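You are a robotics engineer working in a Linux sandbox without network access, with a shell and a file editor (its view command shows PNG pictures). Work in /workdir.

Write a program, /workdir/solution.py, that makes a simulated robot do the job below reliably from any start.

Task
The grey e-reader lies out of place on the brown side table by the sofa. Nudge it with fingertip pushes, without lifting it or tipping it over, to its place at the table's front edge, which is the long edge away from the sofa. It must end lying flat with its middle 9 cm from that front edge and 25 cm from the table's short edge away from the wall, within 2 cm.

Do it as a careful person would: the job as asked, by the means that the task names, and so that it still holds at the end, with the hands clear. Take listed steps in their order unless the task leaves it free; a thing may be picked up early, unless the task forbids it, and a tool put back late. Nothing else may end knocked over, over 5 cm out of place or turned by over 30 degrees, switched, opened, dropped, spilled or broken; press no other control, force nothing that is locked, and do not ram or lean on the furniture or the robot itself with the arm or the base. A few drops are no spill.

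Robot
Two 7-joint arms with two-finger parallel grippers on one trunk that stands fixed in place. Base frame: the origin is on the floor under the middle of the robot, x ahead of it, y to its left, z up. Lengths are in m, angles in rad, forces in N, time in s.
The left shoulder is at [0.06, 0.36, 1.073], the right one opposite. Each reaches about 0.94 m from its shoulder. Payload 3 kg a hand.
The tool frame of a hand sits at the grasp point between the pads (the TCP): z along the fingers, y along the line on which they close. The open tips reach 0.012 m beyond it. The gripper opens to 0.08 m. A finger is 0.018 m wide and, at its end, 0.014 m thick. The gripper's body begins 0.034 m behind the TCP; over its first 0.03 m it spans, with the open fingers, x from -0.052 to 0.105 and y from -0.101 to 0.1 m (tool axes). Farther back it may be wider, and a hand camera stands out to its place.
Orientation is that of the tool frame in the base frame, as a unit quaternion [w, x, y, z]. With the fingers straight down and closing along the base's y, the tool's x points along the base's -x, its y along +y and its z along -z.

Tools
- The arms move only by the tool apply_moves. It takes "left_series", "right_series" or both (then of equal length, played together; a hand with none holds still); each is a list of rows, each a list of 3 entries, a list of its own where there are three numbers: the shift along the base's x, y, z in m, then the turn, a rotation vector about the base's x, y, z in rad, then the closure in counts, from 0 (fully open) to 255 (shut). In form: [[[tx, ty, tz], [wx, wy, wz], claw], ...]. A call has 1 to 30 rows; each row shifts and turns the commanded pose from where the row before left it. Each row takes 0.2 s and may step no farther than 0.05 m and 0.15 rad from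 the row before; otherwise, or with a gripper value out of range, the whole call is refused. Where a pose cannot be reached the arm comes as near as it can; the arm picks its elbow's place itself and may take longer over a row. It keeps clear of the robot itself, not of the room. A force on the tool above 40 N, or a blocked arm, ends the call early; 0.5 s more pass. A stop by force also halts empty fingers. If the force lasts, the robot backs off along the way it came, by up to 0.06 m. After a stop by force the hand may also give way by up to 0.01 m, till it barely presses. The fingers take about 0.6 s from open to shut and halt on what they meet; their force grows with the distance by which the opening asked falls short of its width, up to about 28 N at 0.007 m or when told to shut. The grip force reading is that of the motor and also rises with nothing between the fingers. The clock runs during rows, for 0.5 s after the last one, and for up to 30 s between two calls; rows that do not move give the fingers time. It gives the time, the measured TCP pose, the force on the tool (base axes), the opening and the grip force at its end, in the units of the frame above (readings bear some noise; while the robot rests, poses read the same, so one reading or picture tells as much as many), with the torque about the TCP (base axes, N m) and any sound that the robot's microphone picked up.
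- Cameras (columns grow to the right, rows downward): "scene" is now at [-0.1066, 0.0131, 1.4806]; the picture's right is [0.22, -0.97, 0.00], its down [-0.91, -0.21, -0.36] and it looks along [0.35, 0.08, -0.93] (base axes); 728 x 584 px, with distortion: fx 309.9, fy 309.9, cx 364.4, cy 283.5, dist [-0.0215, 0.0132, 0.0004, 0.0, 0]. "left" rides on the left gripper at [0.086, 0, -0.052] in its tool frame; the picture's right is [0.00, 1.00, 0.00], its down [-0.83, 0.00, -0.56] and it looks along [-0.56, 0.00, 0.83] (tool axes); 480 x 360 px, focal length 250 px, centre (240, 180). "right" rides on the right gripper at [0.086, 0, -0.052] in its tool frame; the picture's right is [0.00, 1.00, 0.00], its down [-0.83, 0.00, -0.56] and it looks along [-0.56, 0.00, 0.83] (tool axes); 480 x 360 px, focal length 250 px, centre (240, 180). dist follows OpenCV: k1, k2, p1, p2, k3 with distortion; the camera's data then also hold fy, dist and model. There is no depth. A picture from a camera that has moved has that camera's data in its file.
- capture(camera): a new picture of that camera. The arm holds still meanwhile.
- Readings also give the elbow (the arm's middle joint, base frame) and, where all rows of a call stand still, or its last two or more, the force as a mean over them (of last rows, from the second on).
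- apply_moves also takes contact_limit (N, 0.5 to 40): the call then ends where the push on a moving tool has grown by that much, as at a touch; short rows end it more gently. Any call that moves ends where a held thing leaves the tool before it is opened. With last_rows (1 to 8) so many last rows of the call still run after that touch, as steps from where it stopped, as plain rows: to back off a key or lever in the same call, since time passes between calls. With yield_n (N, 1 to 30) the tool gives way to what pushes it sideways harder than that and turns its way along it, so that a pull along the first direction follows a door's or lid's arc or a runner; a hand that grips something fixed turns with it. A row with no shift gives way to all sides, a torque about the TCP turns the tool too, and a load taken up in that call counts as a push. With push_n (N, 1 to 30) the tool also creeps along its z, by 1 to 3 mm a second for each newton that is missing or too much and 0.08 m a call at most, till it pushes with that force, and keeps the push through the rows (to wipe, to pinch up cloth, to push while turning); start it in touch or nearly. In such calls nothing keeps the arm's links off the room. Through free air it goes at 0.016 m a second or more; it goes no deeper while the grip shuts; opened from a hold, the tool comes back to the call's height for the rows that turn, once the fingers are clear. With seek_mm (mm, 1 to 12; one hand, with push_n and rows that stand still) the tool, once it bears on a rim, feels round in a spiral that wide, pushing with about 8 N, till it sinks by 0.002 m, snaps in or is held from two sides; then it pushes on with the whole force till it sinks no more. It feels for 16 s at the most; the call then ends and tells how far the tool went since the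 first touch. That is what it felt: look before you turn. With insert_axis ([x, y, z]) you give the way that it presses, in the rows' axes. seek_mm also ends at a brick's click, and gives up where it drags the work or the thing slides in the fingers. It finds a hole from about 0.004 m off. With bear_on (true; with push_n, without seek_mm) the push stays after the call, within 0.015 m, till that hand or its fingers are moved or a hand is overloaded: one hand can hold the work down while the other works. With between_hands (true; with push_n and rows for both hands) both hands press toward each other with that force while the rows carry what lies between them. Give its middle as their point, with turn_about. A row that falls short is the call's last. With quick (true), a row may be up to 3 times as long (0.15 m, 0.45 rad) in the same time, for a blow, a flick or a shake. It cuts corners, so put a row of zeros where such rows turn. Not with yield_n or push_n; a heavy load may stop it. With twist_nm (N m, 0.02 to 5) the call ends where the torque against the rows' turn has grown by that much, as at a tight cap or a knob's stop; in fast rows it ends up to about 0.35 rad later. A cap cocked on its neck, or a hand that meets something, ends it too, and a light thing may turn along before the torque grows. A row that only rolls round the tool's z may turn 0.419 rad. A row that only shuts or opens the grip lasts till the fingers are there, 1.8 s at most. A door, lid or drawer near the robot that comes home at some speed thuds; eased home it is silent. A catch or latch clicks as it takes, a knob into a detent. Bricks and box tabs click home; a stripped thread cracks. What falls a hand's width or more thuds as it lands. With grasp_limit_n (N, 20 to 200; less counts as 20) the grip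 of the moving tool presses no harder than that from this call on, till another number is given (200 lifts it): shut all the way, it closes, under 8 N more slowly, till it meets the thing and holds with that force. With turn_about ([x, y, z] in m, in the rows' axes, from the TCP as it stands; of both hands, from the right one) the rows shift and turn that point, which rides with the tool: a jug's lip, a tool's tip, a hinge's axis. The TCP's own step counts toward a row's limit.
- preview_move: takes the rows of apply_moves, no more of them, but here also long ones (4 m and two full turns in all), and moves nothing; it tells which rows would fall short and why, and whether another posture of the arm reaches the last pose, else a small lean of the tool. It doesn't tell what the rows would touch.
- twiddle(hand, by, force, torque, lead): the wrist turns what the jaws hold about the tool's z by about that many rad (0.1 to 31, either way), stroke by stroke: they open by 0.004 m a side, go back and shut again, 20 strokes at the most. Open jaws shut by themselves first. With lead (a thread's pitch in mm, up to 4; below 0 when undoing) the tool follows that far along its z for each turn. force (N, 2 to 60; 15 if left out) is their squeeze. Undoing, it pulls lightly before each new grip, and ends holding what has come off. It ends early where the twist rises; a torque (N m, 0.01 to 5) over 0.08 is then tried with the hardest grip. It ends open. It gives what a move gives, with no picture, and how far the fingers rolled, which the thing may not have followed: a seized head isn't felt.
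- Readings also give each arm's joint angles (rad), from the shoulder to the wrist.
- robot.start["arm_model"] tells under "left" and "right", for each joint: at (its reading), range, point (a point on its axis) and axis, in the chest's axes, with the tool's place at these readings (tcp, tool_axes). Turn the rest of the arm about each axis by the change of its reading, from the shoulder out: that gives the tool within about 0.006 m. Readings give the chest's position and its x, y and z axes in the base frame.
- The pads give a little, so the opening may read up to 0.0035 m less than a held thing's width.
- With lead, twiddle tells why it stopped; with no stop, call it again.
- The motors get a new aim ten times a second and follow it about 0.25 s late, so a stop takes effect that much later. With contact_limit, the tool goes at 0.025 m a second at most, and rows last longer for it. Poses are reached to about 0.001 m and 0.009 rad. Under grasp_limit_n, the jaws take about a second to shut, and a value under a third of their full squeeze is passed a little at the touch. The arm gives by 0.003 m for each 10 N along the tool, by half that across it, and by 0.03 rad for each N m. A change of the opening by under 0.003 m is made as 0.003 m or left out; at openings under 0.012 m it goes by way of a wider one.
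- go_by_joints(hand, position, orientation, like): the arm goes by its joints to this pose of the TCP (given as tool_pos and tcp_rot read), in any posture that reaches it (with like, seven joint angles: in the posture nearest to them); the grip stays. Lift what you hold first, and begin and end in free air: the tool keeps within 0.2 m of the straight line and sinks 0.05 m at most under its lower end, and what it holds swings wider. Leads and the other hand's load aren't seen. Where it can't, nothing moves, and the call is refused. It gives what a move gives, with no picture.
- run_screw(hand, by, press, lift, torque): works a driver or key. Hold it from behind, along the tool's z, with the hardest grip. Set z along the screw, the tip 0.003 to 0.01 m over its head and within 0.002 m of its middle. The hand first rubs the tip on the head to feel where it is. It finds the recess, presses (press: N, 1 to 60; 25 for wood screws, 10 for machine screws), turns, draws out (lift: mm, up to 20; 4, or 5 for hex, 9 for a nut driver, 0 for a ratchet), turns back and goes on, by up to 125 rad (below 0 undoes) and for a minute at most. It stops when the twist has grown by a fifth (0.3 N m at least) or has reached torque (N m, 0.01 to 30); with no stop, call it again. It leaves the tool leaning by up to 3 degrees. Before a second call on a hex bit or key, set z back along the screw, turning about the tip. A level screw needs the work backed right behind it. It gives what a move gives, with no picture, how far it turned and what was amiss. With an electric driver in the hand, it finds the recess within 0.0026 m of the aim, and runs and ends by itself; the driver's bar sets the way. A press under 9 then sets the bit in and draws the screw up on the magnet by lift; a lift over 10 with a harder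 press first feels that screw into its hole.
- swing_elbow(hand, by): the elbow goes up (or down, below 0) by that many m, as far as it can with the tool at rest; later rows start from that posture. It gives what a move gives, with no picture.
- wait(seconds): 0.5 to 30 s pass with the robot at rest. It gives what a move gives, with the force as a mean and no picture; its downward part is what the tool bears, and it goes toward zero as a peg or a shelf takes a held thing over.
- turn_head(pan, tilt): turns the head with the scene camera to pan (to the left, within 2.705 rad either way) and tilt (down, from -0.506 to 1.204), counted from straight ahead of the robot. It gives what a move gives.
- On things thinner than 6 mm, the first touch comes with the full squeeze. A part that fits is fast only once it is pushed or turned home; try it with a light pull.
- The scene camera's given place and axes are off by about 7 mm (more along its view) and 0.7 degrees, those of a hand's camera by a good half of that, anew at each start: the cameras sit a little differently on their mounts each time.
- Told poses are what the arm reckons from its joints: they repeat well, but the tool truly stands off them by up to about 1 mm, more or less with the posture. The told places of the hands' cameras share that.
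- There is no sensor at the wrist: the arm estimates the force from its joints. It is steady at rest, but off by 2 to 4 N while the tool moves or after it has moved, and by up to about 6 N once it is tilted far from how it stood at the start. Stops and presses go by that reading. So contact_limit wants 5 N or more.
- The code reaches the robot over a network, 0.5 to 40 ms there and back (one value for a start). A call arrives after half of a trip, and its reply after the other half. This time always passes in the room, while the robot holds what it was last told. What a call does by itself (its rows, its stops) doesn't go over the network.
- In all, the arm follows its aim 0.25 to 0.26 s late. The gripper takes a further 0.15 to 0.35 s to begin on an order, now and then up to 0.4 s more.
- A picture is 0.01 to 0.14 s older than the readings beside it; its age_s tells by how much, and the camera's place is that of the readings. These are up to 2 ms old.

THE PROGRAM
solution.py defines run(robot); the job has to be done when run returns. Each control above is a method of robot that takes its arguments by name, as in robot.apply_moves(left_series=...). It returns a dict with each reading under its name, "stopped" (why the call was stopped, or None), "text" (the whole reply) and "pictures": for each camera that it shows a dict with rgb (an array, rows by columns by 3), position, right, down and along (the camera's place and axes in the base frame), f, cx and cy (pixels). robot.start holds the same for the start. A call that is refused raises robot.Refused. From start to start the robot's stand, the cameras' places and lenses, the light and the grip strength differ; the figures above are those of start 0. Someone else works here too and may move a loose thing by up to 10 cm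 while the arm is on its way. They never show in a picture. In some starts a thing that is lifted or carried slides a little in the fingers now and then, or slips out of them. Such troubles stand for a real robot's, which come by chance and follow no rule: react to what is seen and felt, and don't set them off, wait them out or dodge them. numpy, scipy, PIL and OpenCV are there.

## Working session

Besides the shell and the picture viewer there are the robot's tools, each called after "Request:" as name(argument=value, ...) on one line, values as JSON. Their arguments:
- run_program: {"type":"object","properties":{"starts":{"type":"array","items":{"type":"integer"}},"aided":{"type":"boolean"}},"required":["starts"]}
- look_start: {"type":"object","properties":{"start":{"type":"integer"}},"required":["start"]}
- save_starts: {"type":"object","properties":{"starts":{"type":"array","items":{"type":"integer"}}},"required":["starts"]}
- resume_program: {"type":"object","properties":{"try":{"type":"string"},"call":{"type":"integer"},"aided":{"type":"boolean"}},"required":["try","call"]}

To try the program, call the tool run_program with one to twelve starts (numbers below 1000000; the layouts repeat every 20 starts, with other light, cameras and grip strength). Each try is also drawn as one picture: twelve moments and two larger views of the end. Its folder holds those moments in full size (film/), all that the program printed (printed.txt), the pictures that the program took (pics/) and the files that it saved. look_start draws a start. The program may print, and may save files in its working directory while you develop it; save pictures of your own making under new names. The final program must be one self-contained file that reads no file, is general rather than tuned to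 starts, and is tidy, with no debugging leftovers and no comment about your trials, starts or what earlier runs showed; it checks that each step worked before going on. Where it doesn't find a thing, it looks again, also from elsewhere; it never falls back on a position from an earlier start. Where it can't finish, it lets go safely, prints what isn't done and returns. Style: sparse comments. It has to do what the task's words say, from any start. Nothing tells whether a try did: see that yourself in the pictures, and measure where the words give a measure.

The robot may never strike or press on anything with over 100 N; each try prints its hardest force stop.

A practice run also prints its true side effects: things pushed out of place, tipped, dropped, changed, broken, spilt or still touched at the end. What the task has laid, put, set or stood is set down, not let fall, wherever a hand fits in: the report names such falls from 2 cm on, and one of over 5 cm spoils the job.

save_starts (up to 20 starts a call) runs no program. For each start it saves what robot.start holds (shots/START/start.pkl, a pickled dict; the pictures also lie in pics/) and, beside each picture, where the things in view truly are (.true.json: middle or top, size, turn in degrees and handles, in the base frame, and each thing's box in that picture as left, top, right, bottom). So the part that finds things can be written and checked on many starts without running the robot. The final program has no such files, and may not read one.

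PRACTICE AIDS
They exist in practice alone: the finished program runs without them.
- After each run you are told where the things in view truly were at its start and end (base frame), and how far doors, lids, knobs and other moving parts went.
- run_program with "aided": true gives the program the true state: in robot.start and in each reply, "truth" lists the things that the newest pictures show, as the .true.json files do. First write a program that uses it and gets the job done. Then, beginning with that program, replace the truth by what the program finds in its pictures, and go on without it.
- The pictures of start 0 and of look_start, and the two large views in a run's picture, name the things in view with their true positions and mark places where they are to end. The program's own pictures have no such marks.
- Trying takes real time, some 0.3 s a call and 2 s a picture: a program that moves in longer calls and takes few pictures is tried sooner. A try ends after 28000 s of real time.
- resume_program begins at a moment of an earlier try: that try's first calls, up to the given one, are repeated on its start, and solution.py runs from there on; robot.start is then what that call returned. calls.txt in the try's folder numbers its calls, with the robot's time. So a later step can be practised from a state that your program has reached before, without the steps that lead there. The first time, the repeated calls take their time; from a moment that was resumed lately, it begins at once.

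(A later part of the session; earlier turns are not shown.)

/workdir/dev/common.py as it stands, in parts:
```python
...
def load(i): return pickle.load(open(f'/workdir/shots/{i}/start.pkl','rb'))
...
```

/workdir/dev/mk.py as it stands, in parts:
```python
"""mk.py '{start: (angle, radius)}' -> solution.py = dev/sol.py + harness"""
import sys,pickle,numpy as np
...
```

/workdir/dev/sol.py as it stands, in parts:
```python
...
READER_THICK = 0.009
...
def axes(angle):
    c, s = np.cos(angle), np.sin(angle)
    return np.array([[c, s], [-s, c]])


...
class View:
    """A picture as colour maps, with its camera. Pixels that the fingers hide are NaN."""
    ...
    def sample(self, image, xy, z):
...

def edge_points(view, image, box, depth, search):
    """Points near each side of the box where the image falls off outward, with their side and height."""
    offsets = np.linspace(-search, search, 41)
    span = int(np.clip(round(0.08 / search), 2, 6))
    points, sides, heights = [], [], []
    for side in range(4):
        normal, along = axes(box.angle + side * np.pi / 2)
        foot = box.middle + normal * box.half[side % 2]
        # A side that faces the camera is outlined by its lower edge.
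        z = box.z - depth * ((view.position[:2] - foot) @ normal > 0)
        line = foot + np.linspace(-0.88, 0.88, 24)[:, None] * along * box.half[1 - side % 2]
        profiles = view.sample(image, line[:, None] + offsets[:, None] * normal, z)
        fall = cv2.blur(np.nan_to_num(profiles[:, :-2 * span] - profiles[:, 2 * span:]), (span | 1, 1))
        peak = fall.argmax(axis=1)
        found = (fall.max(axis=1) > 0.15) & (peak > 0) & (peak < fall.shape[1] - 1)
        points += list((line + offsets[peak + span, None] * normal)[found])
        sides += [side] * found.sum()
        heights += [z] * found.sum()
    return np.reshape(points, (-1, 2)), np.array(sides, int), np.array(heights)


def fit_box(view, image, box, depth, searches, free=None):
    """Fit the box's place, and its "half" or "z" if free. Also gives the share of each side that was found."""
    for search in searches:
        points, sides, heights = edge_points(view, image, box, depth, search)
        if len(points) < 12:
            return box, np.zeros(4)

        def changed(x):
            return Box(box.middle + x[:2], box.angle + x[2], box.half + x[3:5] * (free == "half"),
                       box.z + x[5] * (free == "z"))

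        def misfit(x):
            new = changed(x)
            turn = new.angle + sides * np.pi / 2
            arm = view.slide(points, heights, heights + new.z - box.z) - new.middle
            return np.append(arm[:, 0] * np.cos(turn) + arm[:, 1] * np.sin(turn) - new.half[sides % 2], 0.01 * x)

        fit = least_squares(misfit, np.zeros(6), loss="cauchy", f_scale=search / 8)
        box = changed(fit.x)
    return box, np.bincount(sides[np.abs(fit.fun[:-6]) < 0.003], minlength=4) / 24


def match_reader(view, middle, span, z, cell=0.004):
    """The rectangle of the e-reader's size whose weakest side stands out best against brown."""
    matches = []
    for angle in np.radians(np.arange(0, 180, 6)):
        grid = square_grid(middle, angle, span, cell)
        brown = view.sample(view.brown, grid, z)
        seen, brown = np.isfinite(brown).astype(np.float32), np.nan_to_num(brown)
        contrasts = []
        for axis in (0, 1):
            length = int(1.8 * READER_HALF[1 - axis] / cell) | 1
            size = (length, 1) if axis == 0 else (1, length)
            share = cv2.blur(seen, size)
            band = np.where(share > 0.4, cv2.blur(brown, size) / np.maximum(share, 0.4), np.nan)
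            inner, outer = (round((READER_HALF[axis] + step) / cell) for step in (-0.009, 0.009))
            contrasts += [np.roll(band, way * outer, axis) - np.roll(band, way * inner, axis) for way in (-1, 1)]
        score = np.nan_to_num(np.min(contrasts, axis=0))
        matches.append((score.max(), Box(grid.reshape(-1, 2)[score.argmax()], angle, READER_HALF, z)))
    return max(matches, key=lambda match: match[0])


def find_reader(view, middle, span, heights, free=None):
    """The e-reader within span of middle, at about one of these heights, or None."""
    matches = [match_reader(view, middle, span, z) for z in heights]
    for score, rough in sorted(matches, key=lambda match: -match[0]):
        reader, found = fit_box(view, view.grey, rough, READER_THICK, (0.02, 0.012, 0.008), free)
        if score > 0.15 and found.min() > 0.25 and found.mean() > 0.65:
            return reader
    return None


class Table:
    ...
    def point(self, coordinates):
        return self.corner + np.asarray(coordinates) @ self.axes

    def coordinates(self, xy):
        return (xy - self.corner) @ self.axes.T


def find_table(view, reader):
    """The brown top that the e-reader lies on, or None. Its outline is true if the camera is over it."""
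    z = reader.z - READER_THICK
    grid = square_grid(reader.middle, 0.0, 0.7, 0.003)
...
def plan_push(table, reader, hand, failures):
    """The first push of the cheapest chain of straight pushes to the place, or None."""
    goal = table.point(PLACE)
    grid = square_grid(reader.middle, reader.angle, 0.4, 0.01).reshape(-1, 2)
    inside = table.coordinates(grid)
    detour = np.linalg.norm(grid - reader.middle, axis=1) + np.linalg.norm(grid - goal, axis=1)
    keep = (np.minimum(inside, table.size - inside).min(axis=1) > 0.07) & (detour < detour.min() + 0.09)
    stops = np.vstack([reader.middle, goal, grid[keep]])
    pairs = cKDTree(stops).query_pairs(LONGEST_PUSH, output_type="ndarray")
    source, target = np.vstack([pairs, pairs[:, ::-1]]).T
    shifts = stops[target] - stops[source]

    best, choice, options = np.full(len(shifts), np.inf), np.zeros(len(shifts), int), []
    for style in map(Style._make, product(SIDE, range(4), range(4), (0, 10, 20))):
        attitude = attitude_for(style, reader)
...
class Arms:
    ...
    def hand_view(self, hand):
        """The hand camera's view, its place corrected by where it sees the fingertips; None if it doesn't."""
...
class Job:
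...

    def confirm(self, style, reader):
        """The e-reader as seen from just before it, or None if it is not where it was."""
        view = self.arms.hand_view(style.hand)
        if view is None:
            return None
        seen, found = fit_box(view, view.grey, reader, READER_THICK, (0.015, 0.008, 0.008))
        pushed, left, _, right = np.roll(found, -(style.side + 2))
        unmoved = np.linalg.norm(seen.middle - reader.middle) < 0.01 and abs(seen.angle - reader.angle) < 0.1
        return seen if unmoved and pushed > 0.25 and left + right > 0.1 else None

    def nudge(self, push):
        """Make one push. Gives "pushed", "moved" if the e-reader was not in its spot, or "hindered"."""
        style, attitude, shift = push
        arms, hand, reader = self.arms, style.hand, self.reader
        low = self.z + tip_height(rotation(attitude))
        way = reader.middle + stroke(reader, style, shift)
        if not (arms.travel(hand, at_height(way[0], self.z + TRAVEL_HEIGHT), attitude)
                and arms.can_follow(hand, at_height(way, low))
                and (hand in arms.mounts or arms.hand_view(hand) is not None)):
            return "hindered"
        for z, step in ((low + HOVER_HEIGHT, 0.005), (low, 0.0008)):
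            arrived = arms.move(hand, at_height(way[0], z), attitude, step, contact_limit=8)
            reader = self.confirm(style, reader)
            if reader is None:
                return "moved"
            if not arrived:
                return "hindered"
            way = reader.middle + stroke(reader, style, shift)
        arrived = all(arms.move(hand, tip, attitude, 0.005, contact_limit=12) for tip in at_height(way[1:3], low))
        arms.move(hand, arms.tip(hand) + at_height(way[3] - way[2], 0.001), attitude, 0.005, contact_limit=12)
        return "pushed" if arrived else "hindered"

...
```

Request:
run_program(starts=[0,1,2,3,4,5,6,7,8,9,10,12], aided=true)

```text
start 0: the program ran to its end; ended at 324 s after 195 calls; force stops 0; side effects: none; picture: runs/010_start0/film.png
truly, at the start (base frame, m): e-reader middle [0.58, -0.085, 0.554], turned -110.0 degrees
truly, at the end (base frame, m): e-reader middle [0.523, -0.135, 0.554], turned -109.0 degrees
SETUP -140 [0.037 0.163]
       Not done: the e-reader is not known to be in its place, as the e-reader and the table's edges could not be seen together.
REAL from call 107
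Not done: the e-reader is not known to be in its place, as the e-reader and the table's edges could not be seen together.

start 1: the program ran to its end; ended at 229 s after 114 calls; force stops 0; side effects: none; picture: runs/010_start1/film.png
truly, at the start (base frame, m): e-reader middle [0.651, -0.014, 0.554], turned -110.0 degrees
truly, at the end (base frame, m): e-reader middle [0.693, 0.135, 0.554], turned -113.0 degrees
SETUP -20 [0.154 0.261]
       Done: the e-reader's middle is 26.6 cm from the front edge and 15.4 cm from the short edge.
REAL from call 42
('right', 3, 3, 10) y-20 [-1. 85.] [ 5. 86.] pushed, 12.1 to go [0.746 0.033] -21 0.551 [0.69  0.139]
('left', 3, 1, 20) y-201 [11. 82.] [13. 82.] pushed, 7.3 to go [0.759 0.114] -22 0.551 [0.69  0.138]
('left', 1, 3, 20) y-202 [-54. -53.] [-55. -54.] pushed, 8.2 to go [0.704 0.061] -22 0.551 [0.687 0.141]
('left', 3, 3, 10) y-22 [ -0. 108.] [  4. 104.] pushed, 3.2 to go [0.708 0.164] -23 0.551 [0.69  0.138]
('left', 1, 1, 0) y-23 [-18. -26.] [-18. -30.] pushed, 0.4 to go [0.69  0.134] -23 0.551 [0.689 0.138]
Done: the e-reader's middle is 9.4 cm from the front edge and 24.8 cm from the short edge.

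start 2: the program ran to its end; ended at 156 s after 80 calls; force stops 0; side effects: none; picture: runs/010_start2/film.png
truly, at the start (base frame, m): e-reader middle [0.615, 0.021, 0.554], turned -110.0 degrees
truly, at the end (base frame, m): e-reader middle [0.651, 0.175, 0.554], turned -112.0 degrees
SETUP 0 [0.183 0.241]
       Done: the e-reader's middle is 23.9 cm from the front edge and 18.5 cm from the short edge.
REAL from call 31
('right', 3, 3, 10) y-20 [-2. 54.] [ 3. 54.] pushed, 11.5 to go [0.718 0.078] -21 0.5507 [0.658 0.176]
('left', 3, 3, 10) y-21 [ 7. 73.] [ 7. 74.] pushed, 7.3 to go [0.725 0.152] -21 0.5507 [0.656 0.175]
('left', 0, 0, 20) y-201 [-69.  23.] [-73.  24.] pushed, 0.4 to go [0.652 0.177] -22 0.5507 [0.657 0.175]
Done: the e-reader's middle is 8.6 cm from the front edge and 24.8 cm from the short edge.

start 3: the program ran to its end; ended at 181 s after 96 calls; force stops 0; side effects: none; picture: runs/010_start3/film.png
truly, at the start (base frame, m): e-reader middle [0.615, -0.049, 0.554], turned -110.0 degrees
truly, at the end (base frame, m): e-reader middle [0.655, 0.102, 0.554], turned -112.0 degrees
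SETUP -20 [0.154 0.261]
       Done: the e-reader's middle is 26.4 cm from the front edge and 15.7 cm from the short edge.
REAL from call 24
('right', 3, 3, 0) y-20 [ 7. 50.] [ 8. 53.] pushed, 15.1 to go [ 0.721 -0.031] -20 0.5506 [0.656 0.106]
('right', 3, 3, 10) y-20 [ -4. 108.] [ -5. 110.] pushed, 6.6 to go [0.716 0.079] -21 0.5506 [0.656 0.106]
('left', 3, 3, 10) y-21 [-3. 76.] [ 3. 78.] pushed, 8.0 to go [0.719 0.157] -21 0.5506 [0.657 0.107]
('left', 3, 3, 0) y-21 [ 1. 32.] [ 2. 33.] pushed, 10.5 to go [0.721 0.191] -21 0.5506 [0.657 0.107]
('left', 1, 1, 0) y-21 [-64. -83.] [-64. -85.] pushed, 0.2 to go [0.657 0.105] -22 0.5506 [0.657 0.107]
Done: the e-reader's middle is 9.1 cm from the front edge and 24.9 cm from the short edge.

start 4: the program ran to its end; ended at 147 s after 82 calls; force stops 0; side effects: none; picture: runs/010_start4/film.png
truly, at the start (base frame, m): e-reader middle [0.58, -0.085, 0.554], turned -110.0 degrees
truly, at the end (base frame, m): e-reader middle [0.621, 0.069, 0.554], turned -111.0 degrees
SETUP -45 [0.112 0.27 ]
       Done: the e-reader's middle is 27.4 cm from the front edge and 11.1 cm from the short edge.
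REAL from call 36
('right', 3, 3, 0) y-21 [26. 97.] [26. 99.] pushed, 14.1 to go [ 0.681 -0.061] -21 0.5497 [0.622 0.068]
('right', 0, 2, 10) y-21 [-81.  41.] [-82.  44.] pushed, 8.8 to go [ 0.598 -0.017] -22 0.5497 [0.623 0.067]
('right', 3, 3, 0) y-22 [24. 85.] [24. 85.] pushed, 0.1 to go [0.623 0.068] -21 0.5497 [0.623 0.067]
Done: the e-reader's middle is 8.9 cm from the front edge and 25.1 cm from the short edge.

start 5: the program ran to its end; ended at 204 s after 101 calls; force stops 0; side effects: none; picture: runs/010_start5/film.png
truly, at the start (base frame, m): e-reader middle [0.651, -0.014, 0.554], turned -110.0 degrees
truly, at the end (base frame, m): e-reader middle [0.688, 0.136, 0.554], turned -111.0 degrees
SETUP 20 [0.203 0.212]
       Done: the e-reader's middle is 21.1 cm from the front edge and 20.4 cm from the short edge.
REAL from call 43
('left', 3, 1, 20) y-200 [ 16. 101.] [ 19. 101.] pushed, 7.6 to go [0.763 0.125] -21 0.5515 [0.689 0.141]
('left', 1, 3, 20) y-201 [-53. -55.] [-51. -60.] pushed, 7.9 to go [0.711 0.066] -21 0.5515 [0.688 0.141]
('left', 3, 3, 10) y-21 [ -2. 108.] [  0. 110.] pushed, 4.1 to go [0.711 0.176] -21 0.5515 [0.689 0.142]
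('left', 1, 1, 0) y-21 [-23. -34.] [-25. -37.] pushed, 0.3 to go [0.687 0.139] -21 0.5515 [0.689 0.141]
Done: the e-reader's middle is 9.0 cm from the front edge and 24.7 cm from the short edge.

start 6: the program ran to its end; ended at 152 s after 83 calls; force stops 0; side effects: none; picture: runs/010_start6/film.png
truly, at the start (base frame, m): e-reader middle [0.615, 0.021, 0.554], turned -110.0 degrees
truly, at the end (base frame, m): e-reader middle [0.654, 0.175, 0.554], turned -108.0 degrees
SETUP -50 [0.103 0.27 ]
       Done: the e-reader's middle is 27.2 cm from the front edge and 10.4 cm from the short edge.
REAL from call 31
('right', 3, 3, 0) y-19 [ 13. 101.] [ 11. 103.] pushed, 13.4 to go [0.695 0.047] -18 0.5506 [0.658 0.175]
('left', 3, 3, 10) y-18 [  3. 104.] [  3. 106.] pushed, 4.7 to go [0.699 0.153] -18 0.5506 [0.658 0.176]
('left', 0, 2, 10) y-18 [-40.  23.] [-44.  24.] pushed, 0.4 to go [0.655 0.177] -18 0.5506 [0.658 0.176]
Done: the e-reader's middle is 8.7 cm from the front edge and 24.8 cm from the short edge.

start 7: the program ran to its end; ended at 107 s after 58 calls; force stops 0; side effects: none; picture: runs/010_start7/film.png
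truly, at the start (base frame, m): e-reader middle [0.615, -0.049, 0.554], turned -110.0 degrees
truly, at the end (base frame, m): e-reader middle [0.656, 0.107, 0.554], turned -110.0 degrees
SETUP 140 [0.103 0.07 ]
       Done: the e-reader's middle is 6.8 cm from the front edge and 10.5 cm from the short edge.
REAL from call 24
('left', 2, 3, 0) y-110 [82. -9.] [83. -7.] pushed, 9.9 to go [0.621 0.012] -20 0.5495 [0.655 0.105]
('left', 3, 3, 0) y-20 [34. 93.] [34. 96.] pushed, 0.4 to go [0.656 0.108] -20 0.5495 [0.655 0.104]
Done: the e-reader's middle is 8.8 cm from the front edge and 25.3 cm from the short edge.

start 8: the program ran to its end; ended at 112 s after 65 calls; force stops 0; side effects: none; picture: runs/010_start8/film.png
truly, at the start (base frame, m): e-reader middle [0.58, -0.085, 0.554], turned -110.0 degrees
truly, at the end (base frame, m): e-reader middle [0.618, 0.073, 0.554], turned -108.0 degrees
SETUP 180 [0.048 0.106]
       Done: the e-reader's middle is 10.7 cm from the front edge and 4.8 cm from the short edge.
REAL from call 31
('right', 3, 3, 0) y-19 [70. 82.] [69. 83.] pushed, 9.5 to go [ 0.559 -0.002] -18 0.5497 [0.62 0.07]
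('right', 3, 3, 0) y-18 [62. 72.] [60. 77.] pushed, 0.5 to go [0.618 0.075] -18 0.5497 [0.62 0.07]
Done: the e-reader's middle is 8.5 cm from the front edge and 25.2 cm from the short edge.

start 9: the program ran to its end; ended at 184 s after 98 calls; force stops 0; side effects: none; picture: runs/010_start9/film.png
truly, at the start (base frame, m): e-reader middle [0.651, -0.014, 0.554], turned -110.0 degrees
truly, at the end (base frame, m): e-reader middle [0.69, 0.137, 0.554], turned -113.0 degrees
SETUP -60 [0.086 0.267]
       Done: the e-reader's middle is 26.6 cm from the front edge and 8.4 cm from the short edge.
REAL from call 38
('right', 3, 3, 0) y-22 [ 2. 85.] [ 3. 87.] pushed, 15.7 to go [ 0.705 -0.015] -22 0.5495 [0.693 0.142]
('right', 3, 3, 10) y-22 [ -0. 108.] [  5. 109.] pushed, 5.0 to go [0.709 0.094] -22 0.5495 [0.693 0.142]
('left', 3, 3, 10) y-22 [-1. 76.] [ 1. 73.] pushed, 3.6 to go [0.711 0.168] -23 0.5495 [0.692 0.136]
('left', 1, 1, 0) y-23 [-18. -31.] [-20. -33.] pushed, 0.2 to go [0.691 0.135] -23 0.5495 [0.693 0.136]
Done: the e-reader's middle is 9.0 cm from the front edge and 24.8 cm from the short edge.

start 10: the program ran to its end; ended at 142 s after 79 calls; force stops 0; side effects: none; picture: runs/010_start10/film.png
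truly, at the start (base frame, m): e-reader middle [0.615, 0.021, 0.554], turned -110.0 degrees
truly, at the end (base frame, m): e-reader middle [0.652, 0.175, 0.554], turned -111.0 degrees
SETUP 40 [0.212 0.179]
       Done: the e-reader's middle is 17.7 cm from the front edge and 21.3 cm from the short edge.
REAL from call 45
('left', 3, 3, 0) y-20 [ 6. 73.] [ 6. 74.] pushed, 4.5 to go [0.697 0.161] -21 0.5502 [0.654 0.174]
('left', 0, 2, 10) y-21 [-43.  13.] [-46.  15.] pushed, 0.3 to go [0.651 0.176] -21 0.5502 [0.655 0.175]
Done: the e-reader's middle is 8.7 cm from the front edge and 24.8 cm from the short edge.

start 12: the program ran to its end; ended at 344 s after 195 calls; force stops 0; side effects: none; picture: runs/010_start12/film.png
truly, at the start (base frame, m): e-reader middle [0.651, -0.014, 0.554], turned -110.0 degrees
truly, at the end (base frame, m): e-reader middle [0.618, -0.095, 0.554], turned -110.0 degrees
SETUP -110 [0.035 0.206]
       Not done: the e-reader is not known to be in its place, as the e-reader and the table's edges could not be seen together.
REAL from call 96
Not done: the e-reader is not known to be in its place, as the e-reader and the table's edges could not be seen together.
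```

```bash
cd /workdir && cat > dev/sheet.py <<'E'
import glob,sys
from PIL import Image, ImageDraw
d=sys.argv[1]; a,b=int(sys.argv[2]),int(sys.argv[3])
fs=sorted(f for f in glob.glob(d+'/pics/*.png') if '000_' not in f)[a:b]
W=4
im=Image.new('RGB',(W*400,((len(fs)+W-1)//W)*300))
for i,f in enumerate(fs):
    p=Image.open(f).resize((400,300)); ImageDraw.Draw(p).text((4,4),f.split('/')[-1],fill=(255,255,0)); im.paste(p,(i%W*400,i//W*300))
im.save('/workdir/dev/sheet.png')
E
ls runs/010_start0/pics/*.png | wc -l; python3 dev/sheet.py runs/010_start0 4 20; ls runs/010_start0/pics | head -30; cat runs/010_start0/pics/0*_right.json | head -c 600
```

```text
77
000_left.json
000_left.png
000_right.json
000_right.png
000_scene.json
000_scene.png
006_scene.json
006_scene.png
009_right.json
009_right.png
011_right.json
011_right.png
014_right.json
014_right.png
019_right.json
019_right.png
022_right.json
022_right.png
029_right.json
029_right.png
034_right.json
034_right.png
037_right.json
037_right.png
044_right.json
044_right.png
048_left.json
048_left.png
050_left.json
050_left.png
{"position": [0.482, -0.3753, 0.8874], "right": [-0.0061, 1.0, -0.0002], "down": [0.8266, 0.0051, 0.5628], "along": [0.5628, 0.0032, -0.8266], "f": 249.7, "cx": 240.0, "cy": 180.0, "age_s": 0.021}{"position": [0.5151, -0.0692, 1.0001], "right": [0.0055, 1.0, -0.0001], "down": [0.9706, -0.0053, 0.2404], "along": [0.2404, -0.0015, -0.9706], "f": 249.7, "cx": 240.0, "cy": 180.0, "age_s": 0.042}{"position": [0.4872, -0.0829, 0.767], "right": [-0.0037, 1.0, 0.0001], "down": [0.8266, 0.0031, 0.5628], "along": [0.5628, 0.0021, -0.8266], "f": 249.7, "cx": 240.0, "cy": 180.0, "age_s": 0.028}{"position"
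```

View /workdir/dev/sheet.png

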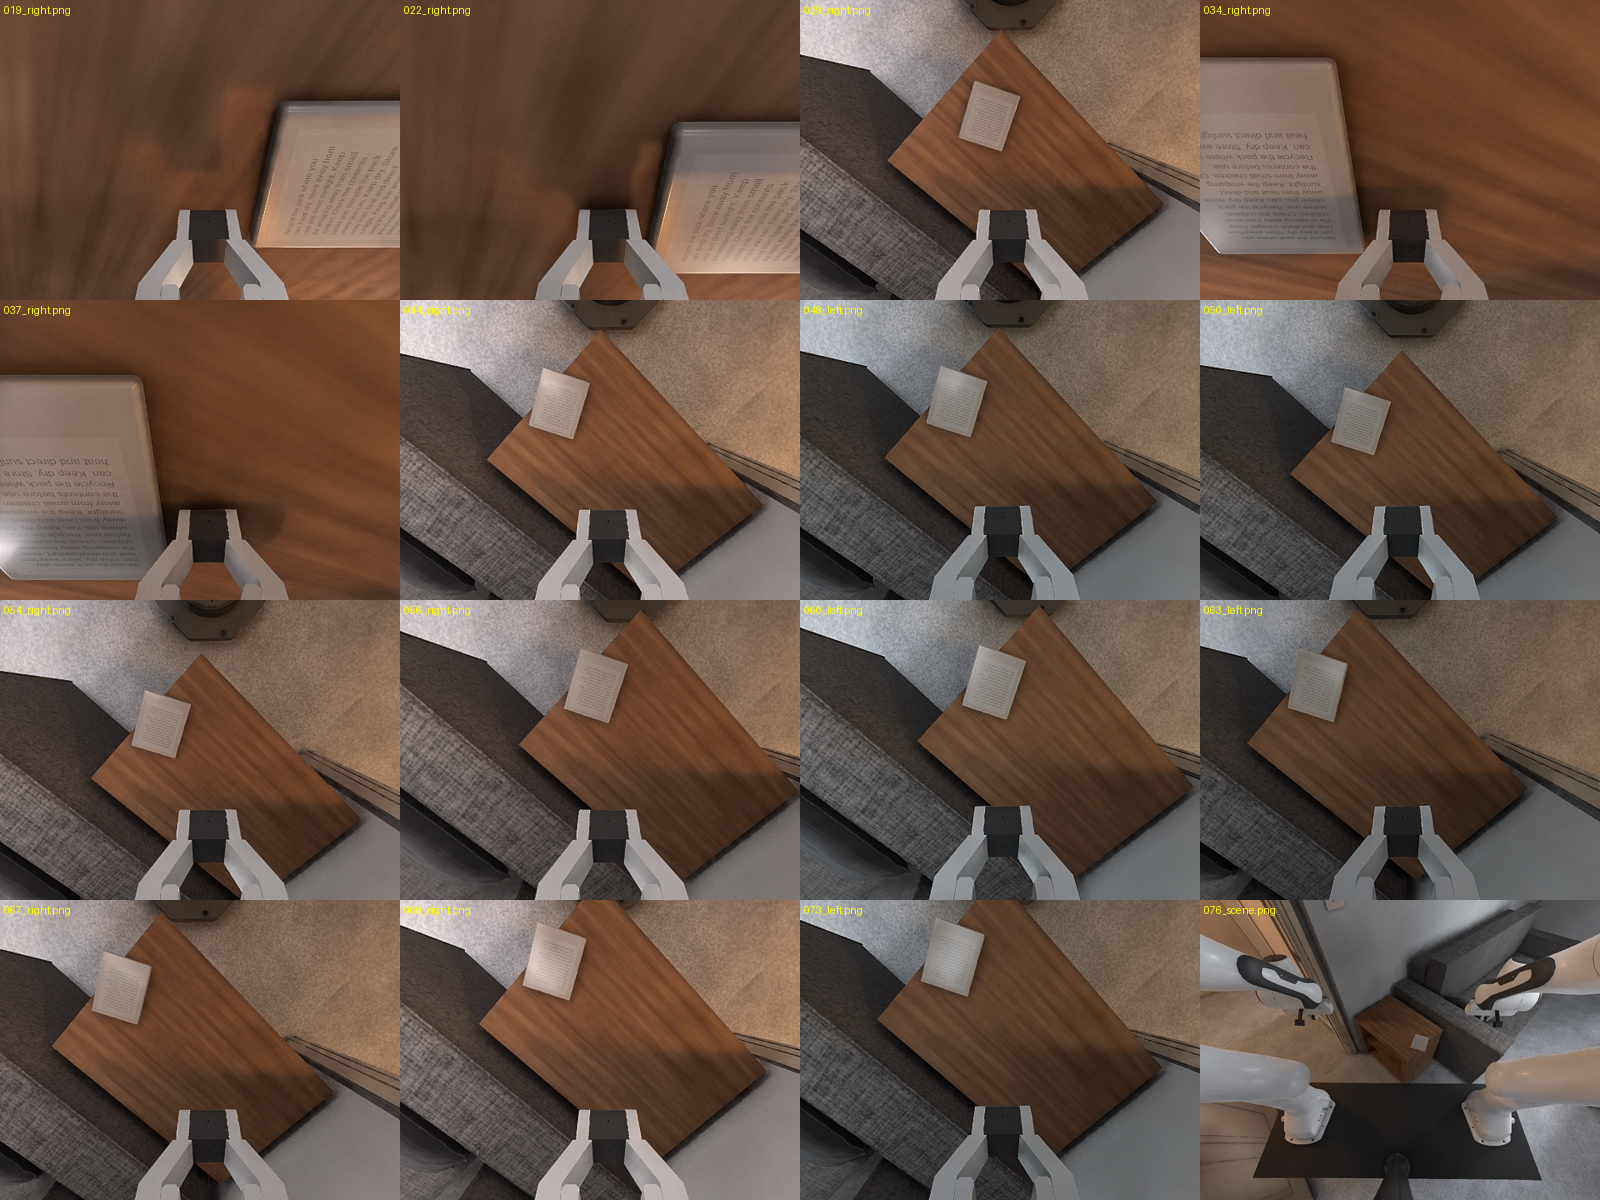

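```bash
cd /workdir && python3 - <<'E'
s=open('dev/sol.py').read()
def rep(a,b):
    global s
    assert s.count(a)==1,(s.count(a),a)
    s=s.replace(a,b)
rep('''def edge_points(view, image, box, depth, search):
''','''def side_points(box, side, offsets):
    """Points along a side of the box, each at these offsets outward."""
    normal, along = axes(box.angle + side * np.pi / 2)
    line = box.middle + np.linspace(-0.88, 0.88, 24)[:, None] * along * box.half[1 - side % 2]
    return line[:, None] + np.add(box.half[side % 2], offsets)[:, None] * normal


def edge_points(view, image, box, depth, search):
''')
rep('''        normal, along = axes(box.angle + side * np.pi / 2)
        foot = box.middle + normal * box.half[side % 2]
        # A side that faces the camera is outlined by its lower edge.
        z = box.z - depth * ((view.position[:2] - foot) @ normal > 0)
        line = foot + np.linspace(-0.88, 0.88, 24)[:, None] * along * box.half[1 - side % 2]
        profiles = view.sample(image, line[:, None] + offsets[:, None] * normal, z)
''','''        normal = axes(box.angle + side * np.pi / 2)[0]
        # A side that faces the camera is outlined by its lower edge.
        z = box.z - depth * ((view.position[:2] - box.middle) @ normal > box.half[side % 2])
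        grid = side_points(box, side, offsets)
        profiles = view.sample(image, grid, z)
''')
rep("points += list((line + offsets[peak + span, None] * normal)[found])","points += list(grid[found, peak[found] + span])")
rep("if len(points) < 12:","if len(points) < 6:")
rep('''def match_reader(view, middle, span, z, cell=0.004):
    """The rectangle of the e-reader's size whose weakest side stands out best against brown."""''',
'''def match_reader(view, middle, span, z, excused, cell=0.004):
    """The rectangle of the e-reader's size whose sides, but for so many, stand out best against brown."""''')
rep("score = np.nan_to_num(np.min(contrasts, axis=0))","score = np.sort(np.nan_to_num(contrasts), axis=0)[excused]")
rep('''    """The e-reader within span of middle, at about one of these heights, or None."""
    matches = [match_reader(view, middle, span, z) for z in heights]
    for score, rough in sorted(matches, key=lambda match: -match[0]):
        reader, found = fit_box(view, view.grey, rough, READER_THICK, (0.02, 0.012, 0.008), free)
        if score > 0.15 and found.min() > 0.25 and found.mean() > 0.65:
            return reader
    return None
''','''    """The e-reader within span of middle, at about one of these heights, or None. One side may overhang."""
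    for excused in (0, 1):
        matches = [match_reader(view, middle, span, z, excused) for z in heights]
        for score, rough in sorted(matches, key=lambda match: -match[0]):
            reader, found = fit_box(view, view.grey, rough, READER_THICK, (0.02, 0.012, 0.008), free)
            found = np.sort(found)[excused:]
            if score > 0.15 and found.min() > 0.25 and found.mean() > 0.65:
                return reader
    return None
''')
rep('''        return (xy - self.corner) @ self.axes.T
''','''        return (xy - self.corner) @ self.axes.T

    def margin(self, xy):
        inside = self.coordinates(xy)
        return np.minimum(inside, self.size - inside).min(axis=-1)
''')
rep('''    inside = table.coordinates(grid)
''','')
rep("keep = (np.minimum(inside, table.size - inside).min(axis=1) > 0.07) &","keep = (table.margin(grid) > 0.07) &")
i=s.index("    def confirm("); j=s.index("    def nudge(")
s=s[:i]+'''    def confirm(self, hand, reader):
        """The e-reader as seen from just before it, or None if its edges are not where they should show."""
        view = self.arms.hand_view(hand)
        if view is None:
            return None
        seen, found = fit_box(view, view.grey, reader, READER_THICK, (0.015, 0.008, 0.008))
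        rims = [side_points(seen, side, [-0.004, 0.004]) for side in range(4)]
        showing = np.array([(np.isfinite(view.sample(view.grey, rim, seen.z)) & (self.table.margin(rim) > 0.005))
                            .all(axis=1).mean() for rim in rims])
        unmoved = np.linalg.norm(seen.middle - reader.middle) < 0.01 and abs(seen.angle - reader.angle) < 0.1
        return seen if unmoved and (found > 0.5 * showing - 0.1).all() else None

'''+s[j:]
rep("reader = self.confirm(style, reader)","reader = self.confirm(hand, reader)")
open('dev/sol.py','w').write(s)
E
cat > dev/replay.py <<'E'
import sys,glob,json; sys.path.insert(0,'/workdir/dev')
import numpy as np, sol as S
from PIL import Image
from scipy.spatial.transform import Rotation as R
def pics(d):
    for f in sorted(glob.glob(d+'/pics/*.png')):
        if '000_' in f: continue
        p=json.load(open(f[:-3]+'json')); p['rgb']=np.array(Image.open(f).convert('RGB')); yield f.split('/')[-1][:-4],p
class Fake:
    start={}
    def capture(self,camera): return {'pictures':{camera:self.p}}
CAM=np.array([[0,1,0],[-0.8266,0,-0.5628],[-0.5628,0,0.8266]])
def feed(job,hand,p):
    A=np.array([p['right'],p['down'],p['along']]); tool=R.from_matrix(A.T@CAM)
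    x,y,z,w=tool.as_quat()
    job.arms.reading={hand+'_tcp_rot':[w,x,y,z],hand+'_tool_pos':np.array(p['position'])-tool.apply(S.CAMERA)}
    job.robot.p=p
def replay(d):
    job=S.Job(Fake()); out=[d]
    for name,p in pics(d):
        hand=name.split('_')[1]
        if hand=='scene':
            r=S.find_reader(S.View(p),np.array([0.6,0]),0.5,np.arange(0.35,0.8,0.07),'z')
            out.append(f'{name} {None if r is None else (r.middle.round(3),round(r.z,3))}')
            if r is not None and job.reader is None: job.reader=r
            continue
        feed(job,hand,p); h=p['position'][2]
        v=job.arms.hand_view(hand)
        if v is None: out.append(f'{name} NOFINGERS'); continue
        if h>0.9:
            r=S.find_reader(v,job.reader.middle,0.35,[0.559]); t=None if r is None else S.find_table(v,r)
            out.append(f'{name} survey '+('NONE' if r is None else f'{r.middle.round(3)} '+('NOTABLE' if t is None else f'{t.coordinates(r.middle).round(4)} goal {t.point(S.PLACE).round(4)} {t.size.round(3)}')))
            if t is not None: job.reader,job.table=r,t
        elif h<0.7:
            rec=[]; fb=S.fit_box; sp=S.side_points
            seen,found=S.fit_box(v,v.grey,job.reader,S.READER_THICK,(0.015,0.008,0.008))
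            rims=[S.side_points(seen,side,[-0.004,0.004]) for side in range(4)]
            showing=np.array([(np.isfinite(v.sample(v.grey,rim,seen.z))&(job.table.margin(rim)>0.005)).all(axis=1).mean() for rim in rims])
            c=job.confirm(hand,job.reader)
            out.append(f'{name} low {"ok" if c is not None else "MOVED"} found {found.round(2)} showing {showing.round(2)} slack {(found-0.5*showing+0.1)[showing>0.1].min(initial=1):.2f} d {(1e3*(seen.middle-job.reader.middle)).round(1)} {np.degrees(seen.angle-job.reader.angle):.1f}')
    return '\n'.join(out)
if __name__=='__main__':
    from multiprocessing import Pool
    with Pool(2) as P:
        for l in P.imap(replay,sys.argv[1:]): print(l,flush=True)
E
export OMP_NUM_THREADS=1; time python3 dev/replay.py runs/010_start0 runs/010_start12 | cut -c1-170 | awk 'NR<32 || (NR>78 && NR<112)'
```

```text
runs/010_start0
006_scene (array([ 0.596, -0.08 ]), np.float64(0.558))
009_right survey [ 0.582 -0.083] [0.1127 0.17  ] goal [0.6201 0.0713] [0.549 0.379]
014_right survey [ 0.583 -0.083] [0.1126 0.1699] goal [0.6208 0.0715] [0.549 0.379]
019_right low ok found [0.   0.42 1.   0.83] showing [0.   0.33 0.88 0.75] slack 0.35 d [-6.1 -0.7] -0.2
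022_right low ok found [0.   0.38 0.67 0.62] showing [0.   0.29 0.58 0.62] slack 0.33 d [-5.9 -0.2] -0.4
029_right survey [ 0.553 -0.072] [0.0994 0.141 ] goal [0.6207 0.0717] [0.549 0.379]
034_right low ok found [0.54 0.17 0.92 0.96] showing [0.42 0.12 0.92 0.83] slack 0.20 d [-2.5 -3.4] 0.2
037_right low ok found [0.46 0.08 0.75 0.71] showing [0.38 0.04 0.71 0.54] slack 0.37 d [-2.  -3.4] 0.9
044_right survey [ 0.526 -0.135] [0.0373 0.1654] goal [0.6197 0.0705] [0.549 0.379]
048_left survey [ 0.522 -0.136] [0.0372 0.1654] goal [0.6175 0.0684] [0.542 0.376]
050_left survey [ 0.522 -0.135] [0.0376 0.1654] goal [0.617  0.0693] [0.542 0.376]
054_right survey [ 0.527 -0.133] [0.0387 0.1655] goal [0.6198 0.0716] [0.552 0.379]
056_right survey [ 0.525 -0.135] [0.0371 0.165 ] goal [0.6191 0.0706] [0.549 0.378]
060_left survey [ 0.521 -0.135] [0.0373 0.1654] goal [0.6169 0.069 ] [0.541 0.376]
063_left survey [ 0.522 -0.138] [0.0363 0.1661] goal [0.6176 0.0682] [0.543 0.376]
067_right survey [ 0.528 -0.135] [0.0367 0.1658] goal [0.6218 0.0707] [0.549 0.379]
069_right survey [ 0.526 -0.136] [0.0366 0.1655] goal [0.6206 0.0699] [0.548 0.378]
073_left survey [ 0.522 -0.137] [0.0367 0.1657] goal [0.6173 0.0679] [0.543 0.376]
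076_scene (array([ 0.537, -0.13 ]), np.float64(0.559))
079_left survey [ 0.521 -0.135] [0.0377 0.1654] goal [0.6165 0.0694] [0.542 0.377]
083_right survey [ 0.526 -0.133] [0.0378 0.1654] goal [0.6186 0.0726] [0.551 0.379]
085_right survey [ 0.526 -0.132] [0.0375 0.1661] goal [0.6187 0.0734] [0.552 0.38 ]
089_right survey [ 0.527 -0.134] [0.037  0.1655] goal [0.6205 0.0717] [0.549 0.379]
093_left survey [ 0.522 -0.136] [0.0371 0.1654] goal [0.6172 0.0687] [0.542 0.376]
095_left survey [ 0.522 -0.135] [0.0377 0.1652] goal [0.6169 0.0689] [0.542 0.377]
099_right survey [ 0.527 -0.132] [0.0388 0.1656] goal [0.6193 0.0719] [0.552 0.379]
101_right survey [ 0.526 -0.134] [0.0373 0.1649] goal [0.6192 0.0707] [0.55  0.378]
105_left survey [ 0.521 -0.136] [0.0373 0.1656] goal [0.6168 0.0686] [0.542 0.377]
107_left survey [ 0.522 -0.137] [0.0363 0.166 ] goal [0.6175 0.0686] [0.543 0.376]
111_right survey [ 0.528 -0.135] [0.0367 0.1659] goal [0.6216 0.0705] [0.548 0.379]
041_left survey [ 0.619 -0.098] [0.0324 0.2044] goal [0.691  0.1374] [0.543 0.379]
045_right survey [ 0.614 -0.093] [0.0333 0.2052] goal [0.6858 0.142 ] [0.544 0.378]
049_left survey [ 0.619 -0.1  ] [0.0307 0.205 ] goal [0.6916 0.1369] [0.544 0.379]
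053_scene (array([ 0.61 , -0.095]), np.float64(0.569))
056_left survey [ 0.619 -0.097] [0.0418 0.2022] goal [0.6841 0.1305] [0.552 0.377]
060_right survey [ 0.615 -0.093] [0.0355 0.205 ] goal [0.6854 0.1396] [0.546 0.378]
062_right survey [ 0.615 -0.094] [0.0673 0.205 ] goal [0.6627 0.1165] [0.577 0.378]
067_right survey [ 0.614 -0.094] [0.0329 0.2051] goal [0.6865 0.1404] [0.543 0.378]
071_left survey [ 0.619 -0.098] [0.0323 0.2034] goal [0.6911 0.137 ] [0.543 0.378]
073_left survey [ 0.62  -0.097] [0.0328 0.2044] goal [0.691  0.1376] [0.543 0.379]
077_right survey [ 0.615 -0.095] [0.0333 0.2053] goal [0.6865 0.14  ] [0.543 0.378]
079_right survey [ 0.615 -0.094] [0.0333 0.2055] goal [0.6867 0.141 ] [0.544 0.379]
083_left survey [ 0.618 -0.097] [0.0326 0.2026] goal [0.691  0.1372] [0.542 0.377]
085_left survey [ 0.619 -0.099] [0.0319 0.2051] goal [0.6912 0.1371] [0.543 0.379]
089_right survey [ 0.614 -0.096] [0.032  0.2058] goal [0.6859 0.1404] [0.544 0.378]
093_left survey [ 0.619 -0.098] [0.0315 0.2033] goal [0.6916 0.1368] [0.543 0.378]
096_scene (array([ 0.611, -0.095]), np.float64(0.568))
098_left survey [ 0.618 -0.097] [0.0407 0.2019] goal [0.6849 0.1313] [0.551 0.377]
102_right survey [ 0.615 -0.094] [0.042  0.2045] goal [0.6808 0.1342] [0.552 0.378]
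104_right survey [ 0.615 -0.094] NOTABLE
108_left survey [ 0.619 -0.097] NOTABLE
110_left survey [ 0.619 -0.097] [0.0327 0.2029] goal [0.6914 0.1372] [0.543 0.378]
114_right survey [ 0.615 -0.094] [0.0332 0.2051] goal [0.6867 0.141 ] [0.544 0.378]
116_right survey [ 0.615 -0.093] [0.059  0.2047] goal [0.6681 0.1233] [0.57  0.378]
124_scene (array([ 0.612, -0.095]), np.float64(0.567))
126_right survey [ 0.615 -0.093] [0.0348 0.2052] goal [0.6863 0.1408] [0.546 0.378]
130_left survey [ 0.618 -0.096] [0.0417 0.2019] goal [0.684  0.1307] [0.551 0.376]
132_left survey [ 0.619 -0.097] NOTABLE
135_right survey [ 0.615 -0.093] NOTABLE
137_right survey [ 0.615 -0.093] [0.0333 0.2051] goal [0.6868 0.1414] [0.544 0.378]
141_left survey [ 0.619 -0.098] [0.0327 0.2028] goal [0.6915 0.1357] [0.541 0.378]
144_right survey [ 0.615 -0.093] [0.06   0.2049] goal [0.6674 0.1231] [0.571 0.378]
149_right survey [ 0.615 -0.094] [0.0328 0.2053] goal [0.6869 0.1406] [0.544 0.378]
real	0m52.158s
user	1m36.392s
sys	0m1.511s
```

```bash
cd /workdir && export OMP_NUM_THREADS=1; time python3 dev/replay.py runs/009_start* runs/010_start{1,2,3,4,5,6,7,8,9,10} > dev/replay.txt; grep -c ' low ' dev/replay.txt; grep -E 'runs/|MOVED|NO' dev/replay.txt | cut -c1-170; grep ' low ok' dev/replay.txt | awk '{for(i=1;i<=NF;i++) if($i=="slack") print $(i+1), $0}' | sort -n | head -12 | cut -c1-170
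```

```text
174
runs/009_start1
019_right low MOVED found [0. 0. 0. 0.] showing [0.42 0.62 0.83 0.08] slack -0.32 d [0. 0.] 0.0
runs/009_start10
runs/009_start11
020_right low MOVED found [0. 0. 0. 0.] showing [0.42 0.58 0.79 0.12] slack -0.30 d [0. 0.] 0.0
runs/009_start12
runs/009_start2
runs/009_start3
runs/009_start4
runs/009_start5
020_right low MOVED found [0. 0. 0. 0.] showing [0.42 0.58 0.79 0.08] slack -0.30 d [0. 0.] 0.0
runs/009_start6
020_left low MOVED found [0. 0. 0. 0.] showing [0.5  0.62 0.83 0.21] slack -0.32 d [0. 0.] 0.0
runs/009_start7
020_right low MOVED found [0. 0. 0. 0.] showing [0.46 0.58 0.83 0.17] slack -0.32 d [0. 0.] 0.0
runs/009_start8
019_right low MOVED found [0. 0. 0. 0.] showing [0.5  0.62 0.88 0.21] slack -0.34 d [0. 0.] 0.0
runs/009_start9
038_left low MOVED found [0.38 0.75 0.   0.  ] showing [0.25 0.62 0.83 0.  ] slack -0.32 d [-1.  -1.8] 0.1
runs/010_start1
019_right low MOVED found [0. 0. 0. 0.] showing [0.58 0.38 0.   0.75] slack -0.28 d [0. 0.] 0.0
runs/010_start2
020_left low MOVED found [0. 0. 0. 0.] showing [0.88 0.79 0.   0.29] slack -0.34 d [0. 0.] 0.0
runs/010_start3
runs/010_start4
runs/010_start5
020_right low MOVED found [0. 0. 0. 0.] showing [0.46 0.54 0.75 0.17] slack -0.28 d [0. 0.] 0.0
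runs/010_start6
020_left low MOVED found [0. 0. 0. 0.] showing [0.5  0.17 0.79 0.58] slack -0.30 d [0. 0.] 0.0
runs/010_start7
runs/010_start8
019_right low MOVED found [0. 0. 0. 0.] showing [0.   0.33 0.96 0.79] slack -0.38 d [0. 0.] 0.0
runs/010_start9
022_left low MOVED found [0.46 0.   0.   0.75] showing [0.38 0.04 0.83 0.58] slack -0.32 d [-0.9 -1.3] -0.0
038_left low MOVED found [0.62 0.   0.   0.38] showing [0.5  0.62 0.   0.29] slack -0.21 d [3.8 5.7] 0.7
098_left low MOVED found [0. 1. 0. 0.] showing [0.   0.92 0.92 0.  ] slack -0.36 d [-1.3 -3.1] -0.2
101_left low MOVED found [0.   0.83 0.   0.  ] showing [0.   0.62 0.67 0.  ] slack -0.23 d [-1.5 -3.8] 0.5
112_left low MOVED found [0.33 0.   0.   0.83] showing [0.04 0.   0.92 0.67] slack -0.36 d [2.1 5.7] 0.1
runs/010_start10
020_left low MOVED found [0. 0. 0. 0.] showing [0.42 0.33 0.   0.33] slack -0.11 d [0. 0.] 0.0
0.04 034_right low ok found [0.   0.75 0.67 0.  ] showing [0.12 0.67 0.58 0.  ] slack 0.04 d [ 3.  -0.9] 0.0
0.04 037_left low ok found [0.62 0.83 0.88 0.04] showing [0.5  0.67 0.88 0.21] slack 0.04 d [-0.   0.1] 0.5
0.16 036_right low ok found [0.5  0.71 0.83 0.12] showing [0.42 0.62 0.83 0.12] slack 0.16 d [ 0.7 -1. ] -0.6
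0.18 020_right low ok found [0.54 0.71 0.83 0.17] showing [0.46 0.58 0.79 0.17] slack 0.18 d [ 3.  -0.4] -0.6
0.18 050_left low ok found [0.   0.17 0.38 0.04] showing [0.   0.17 0.25 0.  ] slack 0.18 d [-1.8 -5.4] -0.4
0.20 019_right low ok found [0.54 0.17 0.88 0.79] showing [0.42 0.12 0.83 0.67] slack 0.20 d [-1.8 -1.6] 0.1
0.20 029_right low ok found [0.54 0.71 0.79 0.17] showing [0.46 0.58 0.79 0.12] slack 0.20 d [0.7 1.2] 0.2
0.20 035_right low ok found [0.54 0.83 0.92 0.17] showing [0.42 0.71 0.88 0.12] slack 0.20 d [-1.1  1.8] -0.2
0.20 036_left low ok found [0.54 0.75 0.88 0.17] showing [0.46 0.62 0.83 0.12] slack 0.20 d [-0.5  0.8] 0.2
0.20 047_right low ok found [0.38 0.71 0.83 0.17] showing [0.25 0.67 0.79 0.12] slack 0.20 d [1.2 2.2] 0.0
0.20 062_right low ok found [0.33 0.83 0.92 0.17] showing [0.21 0.75 0.88 0.12] slack 0.20 d [2.1 3.7] -0.7
0.20 063_right low ok found [0.   1.   1.   0.21] showing [0.   0.92 1.   0.21] slack 0.20 d [-0.   0.7] -0.1
real	1m37.059s
user	3m2.870s
sys	0m1.200s
```

```bash
cd /workdir && grep -A16 'runs/009_start9' dev/replay.txt | cut -c1-170; grep -A32 'runs/010_start9' dev/replay.txt | cut -c1-170; python3 - <<'E'
import sys; sys.path.insert(0,'/workdir/dev')
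from replay import *
import cv2
rows=[]
for d,n in (('runs/009_start9','038_left'),('runs/010_start9','022_left'),('runs/010_start9','098_left')):
    p=dict(pics(d))[n]; v=S.View(p)
    g=lambda im:np.repeat(np.uint8(np.clip((im-im.min())/(im.max()-im.min()),0,1)*255)[...,None],3,2)
    rows.append(np.hstack([p['rgb'],g(v.grey),g(-v.brown)]))
    print(v.grey.min(),v.grey.max(),v.brown.min(),v.brown.max())
Image.fromarray(np.vstack(rows)).save('dev/sheet.png')
E
```

```text
runs/009_start9
007_scene (array([ 0.658, -0.019]), np.float64(0.54))
010_right survey [ 0.65  -0.012] [0.1116 0.1696] goal [0.6917 0.1422] [0.546 0.377]
014_right survey [ 0.65  -0.012] [0.1115 0.1693] goal [0.692  0.1418] [0.546 0.377]
020_right low ok found [0.46 0.71 0.88 0.  ] showing [0.33 0.62 0.83 0.  ] slack 0.39 d [ 0.2 -0.5] 0.4
023_right low ok found [0.29 0.71 0.67 0.  ] showing [0.21 0.58 0.08 0.  ] slack 0.29 d [-0.6  0.3] 1.2
030_right survey [0.678 0.086] [0.2014 0.1192] goal [0.6919 0.1415] [0.545 0.377]
038_left low MOVED found [0.38 0.75 0.   0.  ] showing [0.25 0.62 0.83 0.  ] slack -0.32 d [-1.  -1.8] 0.1
041_left low ok found [0.21 0.71 0.   0.  ] showing [0.08 0.58 0.   0.  ] slack 0.52 d [-1.9 -1.9] 0.7
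048_left survey [0.691 0.135] [0.2472 0.0914] goal [0.6918 0.1378] [0.535 0.373]
runs/010_start1
006_scene (array([ 0.649, -0.024]), np.float64(0.558))
009_right survey [ 0.65  -0.013] [0.1128 0.1703] goal [0.6908 0.1406] [0.544 0.378]
013_right survey [ 0.65  -0.012] [0.1133 0.1707] goal [0.6906 0.1412] [0.545 0.379]
019_right low MOVED found [0. 0. 0. 0.] showing [0.58 0.38 0.   0.75] slack -0.28 d [0. 0.] 0.0
022_right survey [0.597 0.066] [0.1325 0.0755] goal [0.6904 0.1383] [0.54  0.377]
028_right low ok found [1.   0.29 0.   0.71] showing [0.83 0.21 0.   0.67] slack 0.29 d [3.1 0.3] 0.2
runs/010_start9
007_scene (array([ 0.662, -0.021]), np.float64(0.535))
010_right survey [ 0.65  -0.012] [0.1115 0.1693] goal [0.6919 0.1422] [0.546 0.377]
014_right survey [ 0.65  -0.012] [0.1116 0.1693] goal [0.6917 0.1421] [0.546 0.377]
022_left low MOVED found [0.46 0.   0.   0.75] showing [0.38 0.04 0.83 0.58] slack -0.32 d [-0.9 -1.3] -0.0
025_left low ok found [0.29 0.   0.   0.58] showing [0.21 0.   0.   0.42] slack 0.29 d [-1.9 -0.4] 0.1
032_left survey [ 0.639 -0.066] [0.0695 0.1959] goal [0.6922 0.1368] [0.535 0.373]
038_left low MOVED found [0.62 0.   0.   0.38] showing [0.5  0.62 0.   0.29] slack -0.21 d [3.8 5.7] 0.7
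040_left low ok found [0.54 0.   0.   0.29] showing [0.38 0.   0.   0.21] slack 0.29 d [4.5 7.7] 1.4
048_left survey [ 0.698 -0.104] [0.0838 0.2648] goal [0.6927 0.1368] [0.535 0.373]
053_scene (array([ 0.706, -0.109]), np.float64(0.543))
055_right survey [ 0.701 -0.102] [0.0849 0.2692] goal [0.692  0.1419] [0.548 0.378]
060_right survey [ 0.7   -0.101] [0.0844 0.2684] goal [0.692  0.1421] [0.546 0.377]
066_right low ok found [0.   0.88 0.96 0.  ] showing [0.   0.75 0.92 0.  ] slack 0.60 d [-0.7 -0.3] -0.3
068_right low ok found [0.   0.83 0.71 0.  ] showing [0.   0.79 0.62 0.  ] slack 0.50 d [-0.4  0.2] 0.4
076_right survey [ 0.703 -0.015] [0.1473 0.2087] goal [0.6922 0.1418] [0.545 0.377]
081_right low ok found [0.   0.96 0.96 0.12] showing [0.   0.88 0.96 0.08] slack 0.58 d [-1.2 -0.2] -0.3
083_right low ok found [0.   0.79 0.96 0.  ] showing [0.   0.88 0.92 0.  ] slack 0.45 d [-1.2  0.1] -0.6
091_right survey [0.708 0.094] [0.2277 0.1346] goal [0.6921 0.1418] [0.545 0.377]
098_left low MOVED found [0. 1. 0. 0.] showing [0.   0.92 0.92 0.  ] slack -0.36 d [-1.3 -3.1] -0.2
101_left low MOVED found [0.   0.83 0.   0.  ] showing [0.   0.62 0.67 0.  ] slack -0.23 d [-1.5 -3.8] 0.5
108_left survey [0.706 0.165] [0.2796 0.0792] goal [0.6922 0.1366] [0.535 0.373]
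112_left low MOVED found [0.33 0.   0.   0.83] showing [0.04 0.   0.92 0.67] slack -0.36 d [2.1 5.7] 0.1
115_left low ok found [0.21 0.   0.   0.71] showing [0.   0.   0.   0.54] slack 0.54 d [1.8 6. ] -0.3
121_left survey [0.686 0.133] [0.2431 0.0884] goal [0.6923 0.1367] [0.535 0.373]
runs/010_start10
007_scene (array([0.619, 0.011]), np.float64(0.54))
010_left survey [0.614 0.021] [0.1131 0.1704] goal [0.6551 0.174 ] [0.544 0.378]
014_left survey [0.614 0.021] [0.1134 0.1704] goal [0.6545 0.1741] [0.544 0.378]
020_left low MOVED found [0. 0. 0. 0.] showing [0.42 0.33 0.   0.33] slack -0.11 d [0. 0.] 0.0
023_left survey [ 0.662 -0.043] [0.1022 0.2491] goal [0.655  0.1736] [0.544 0.378]
031_right low ok found [0.42 0.96 0.96 0.  ] showing [0.33 0.83 0.96 0.  ] slack 0.35 d [1.2 3.4] 0.5
034_right low ok found [0.25 0.83 0.75 0.  ] showing [0.17 0.71 0.67 0.  ] slack 0.27 d [1.7 3.6] 0.4
-0.04170704 1.2355247 0.13029575 0.99617004
-0.19282222 1.3965783 -0.005554676 1.1019282
0.017186403 1.2812982 0.10947466 0.98370814
```

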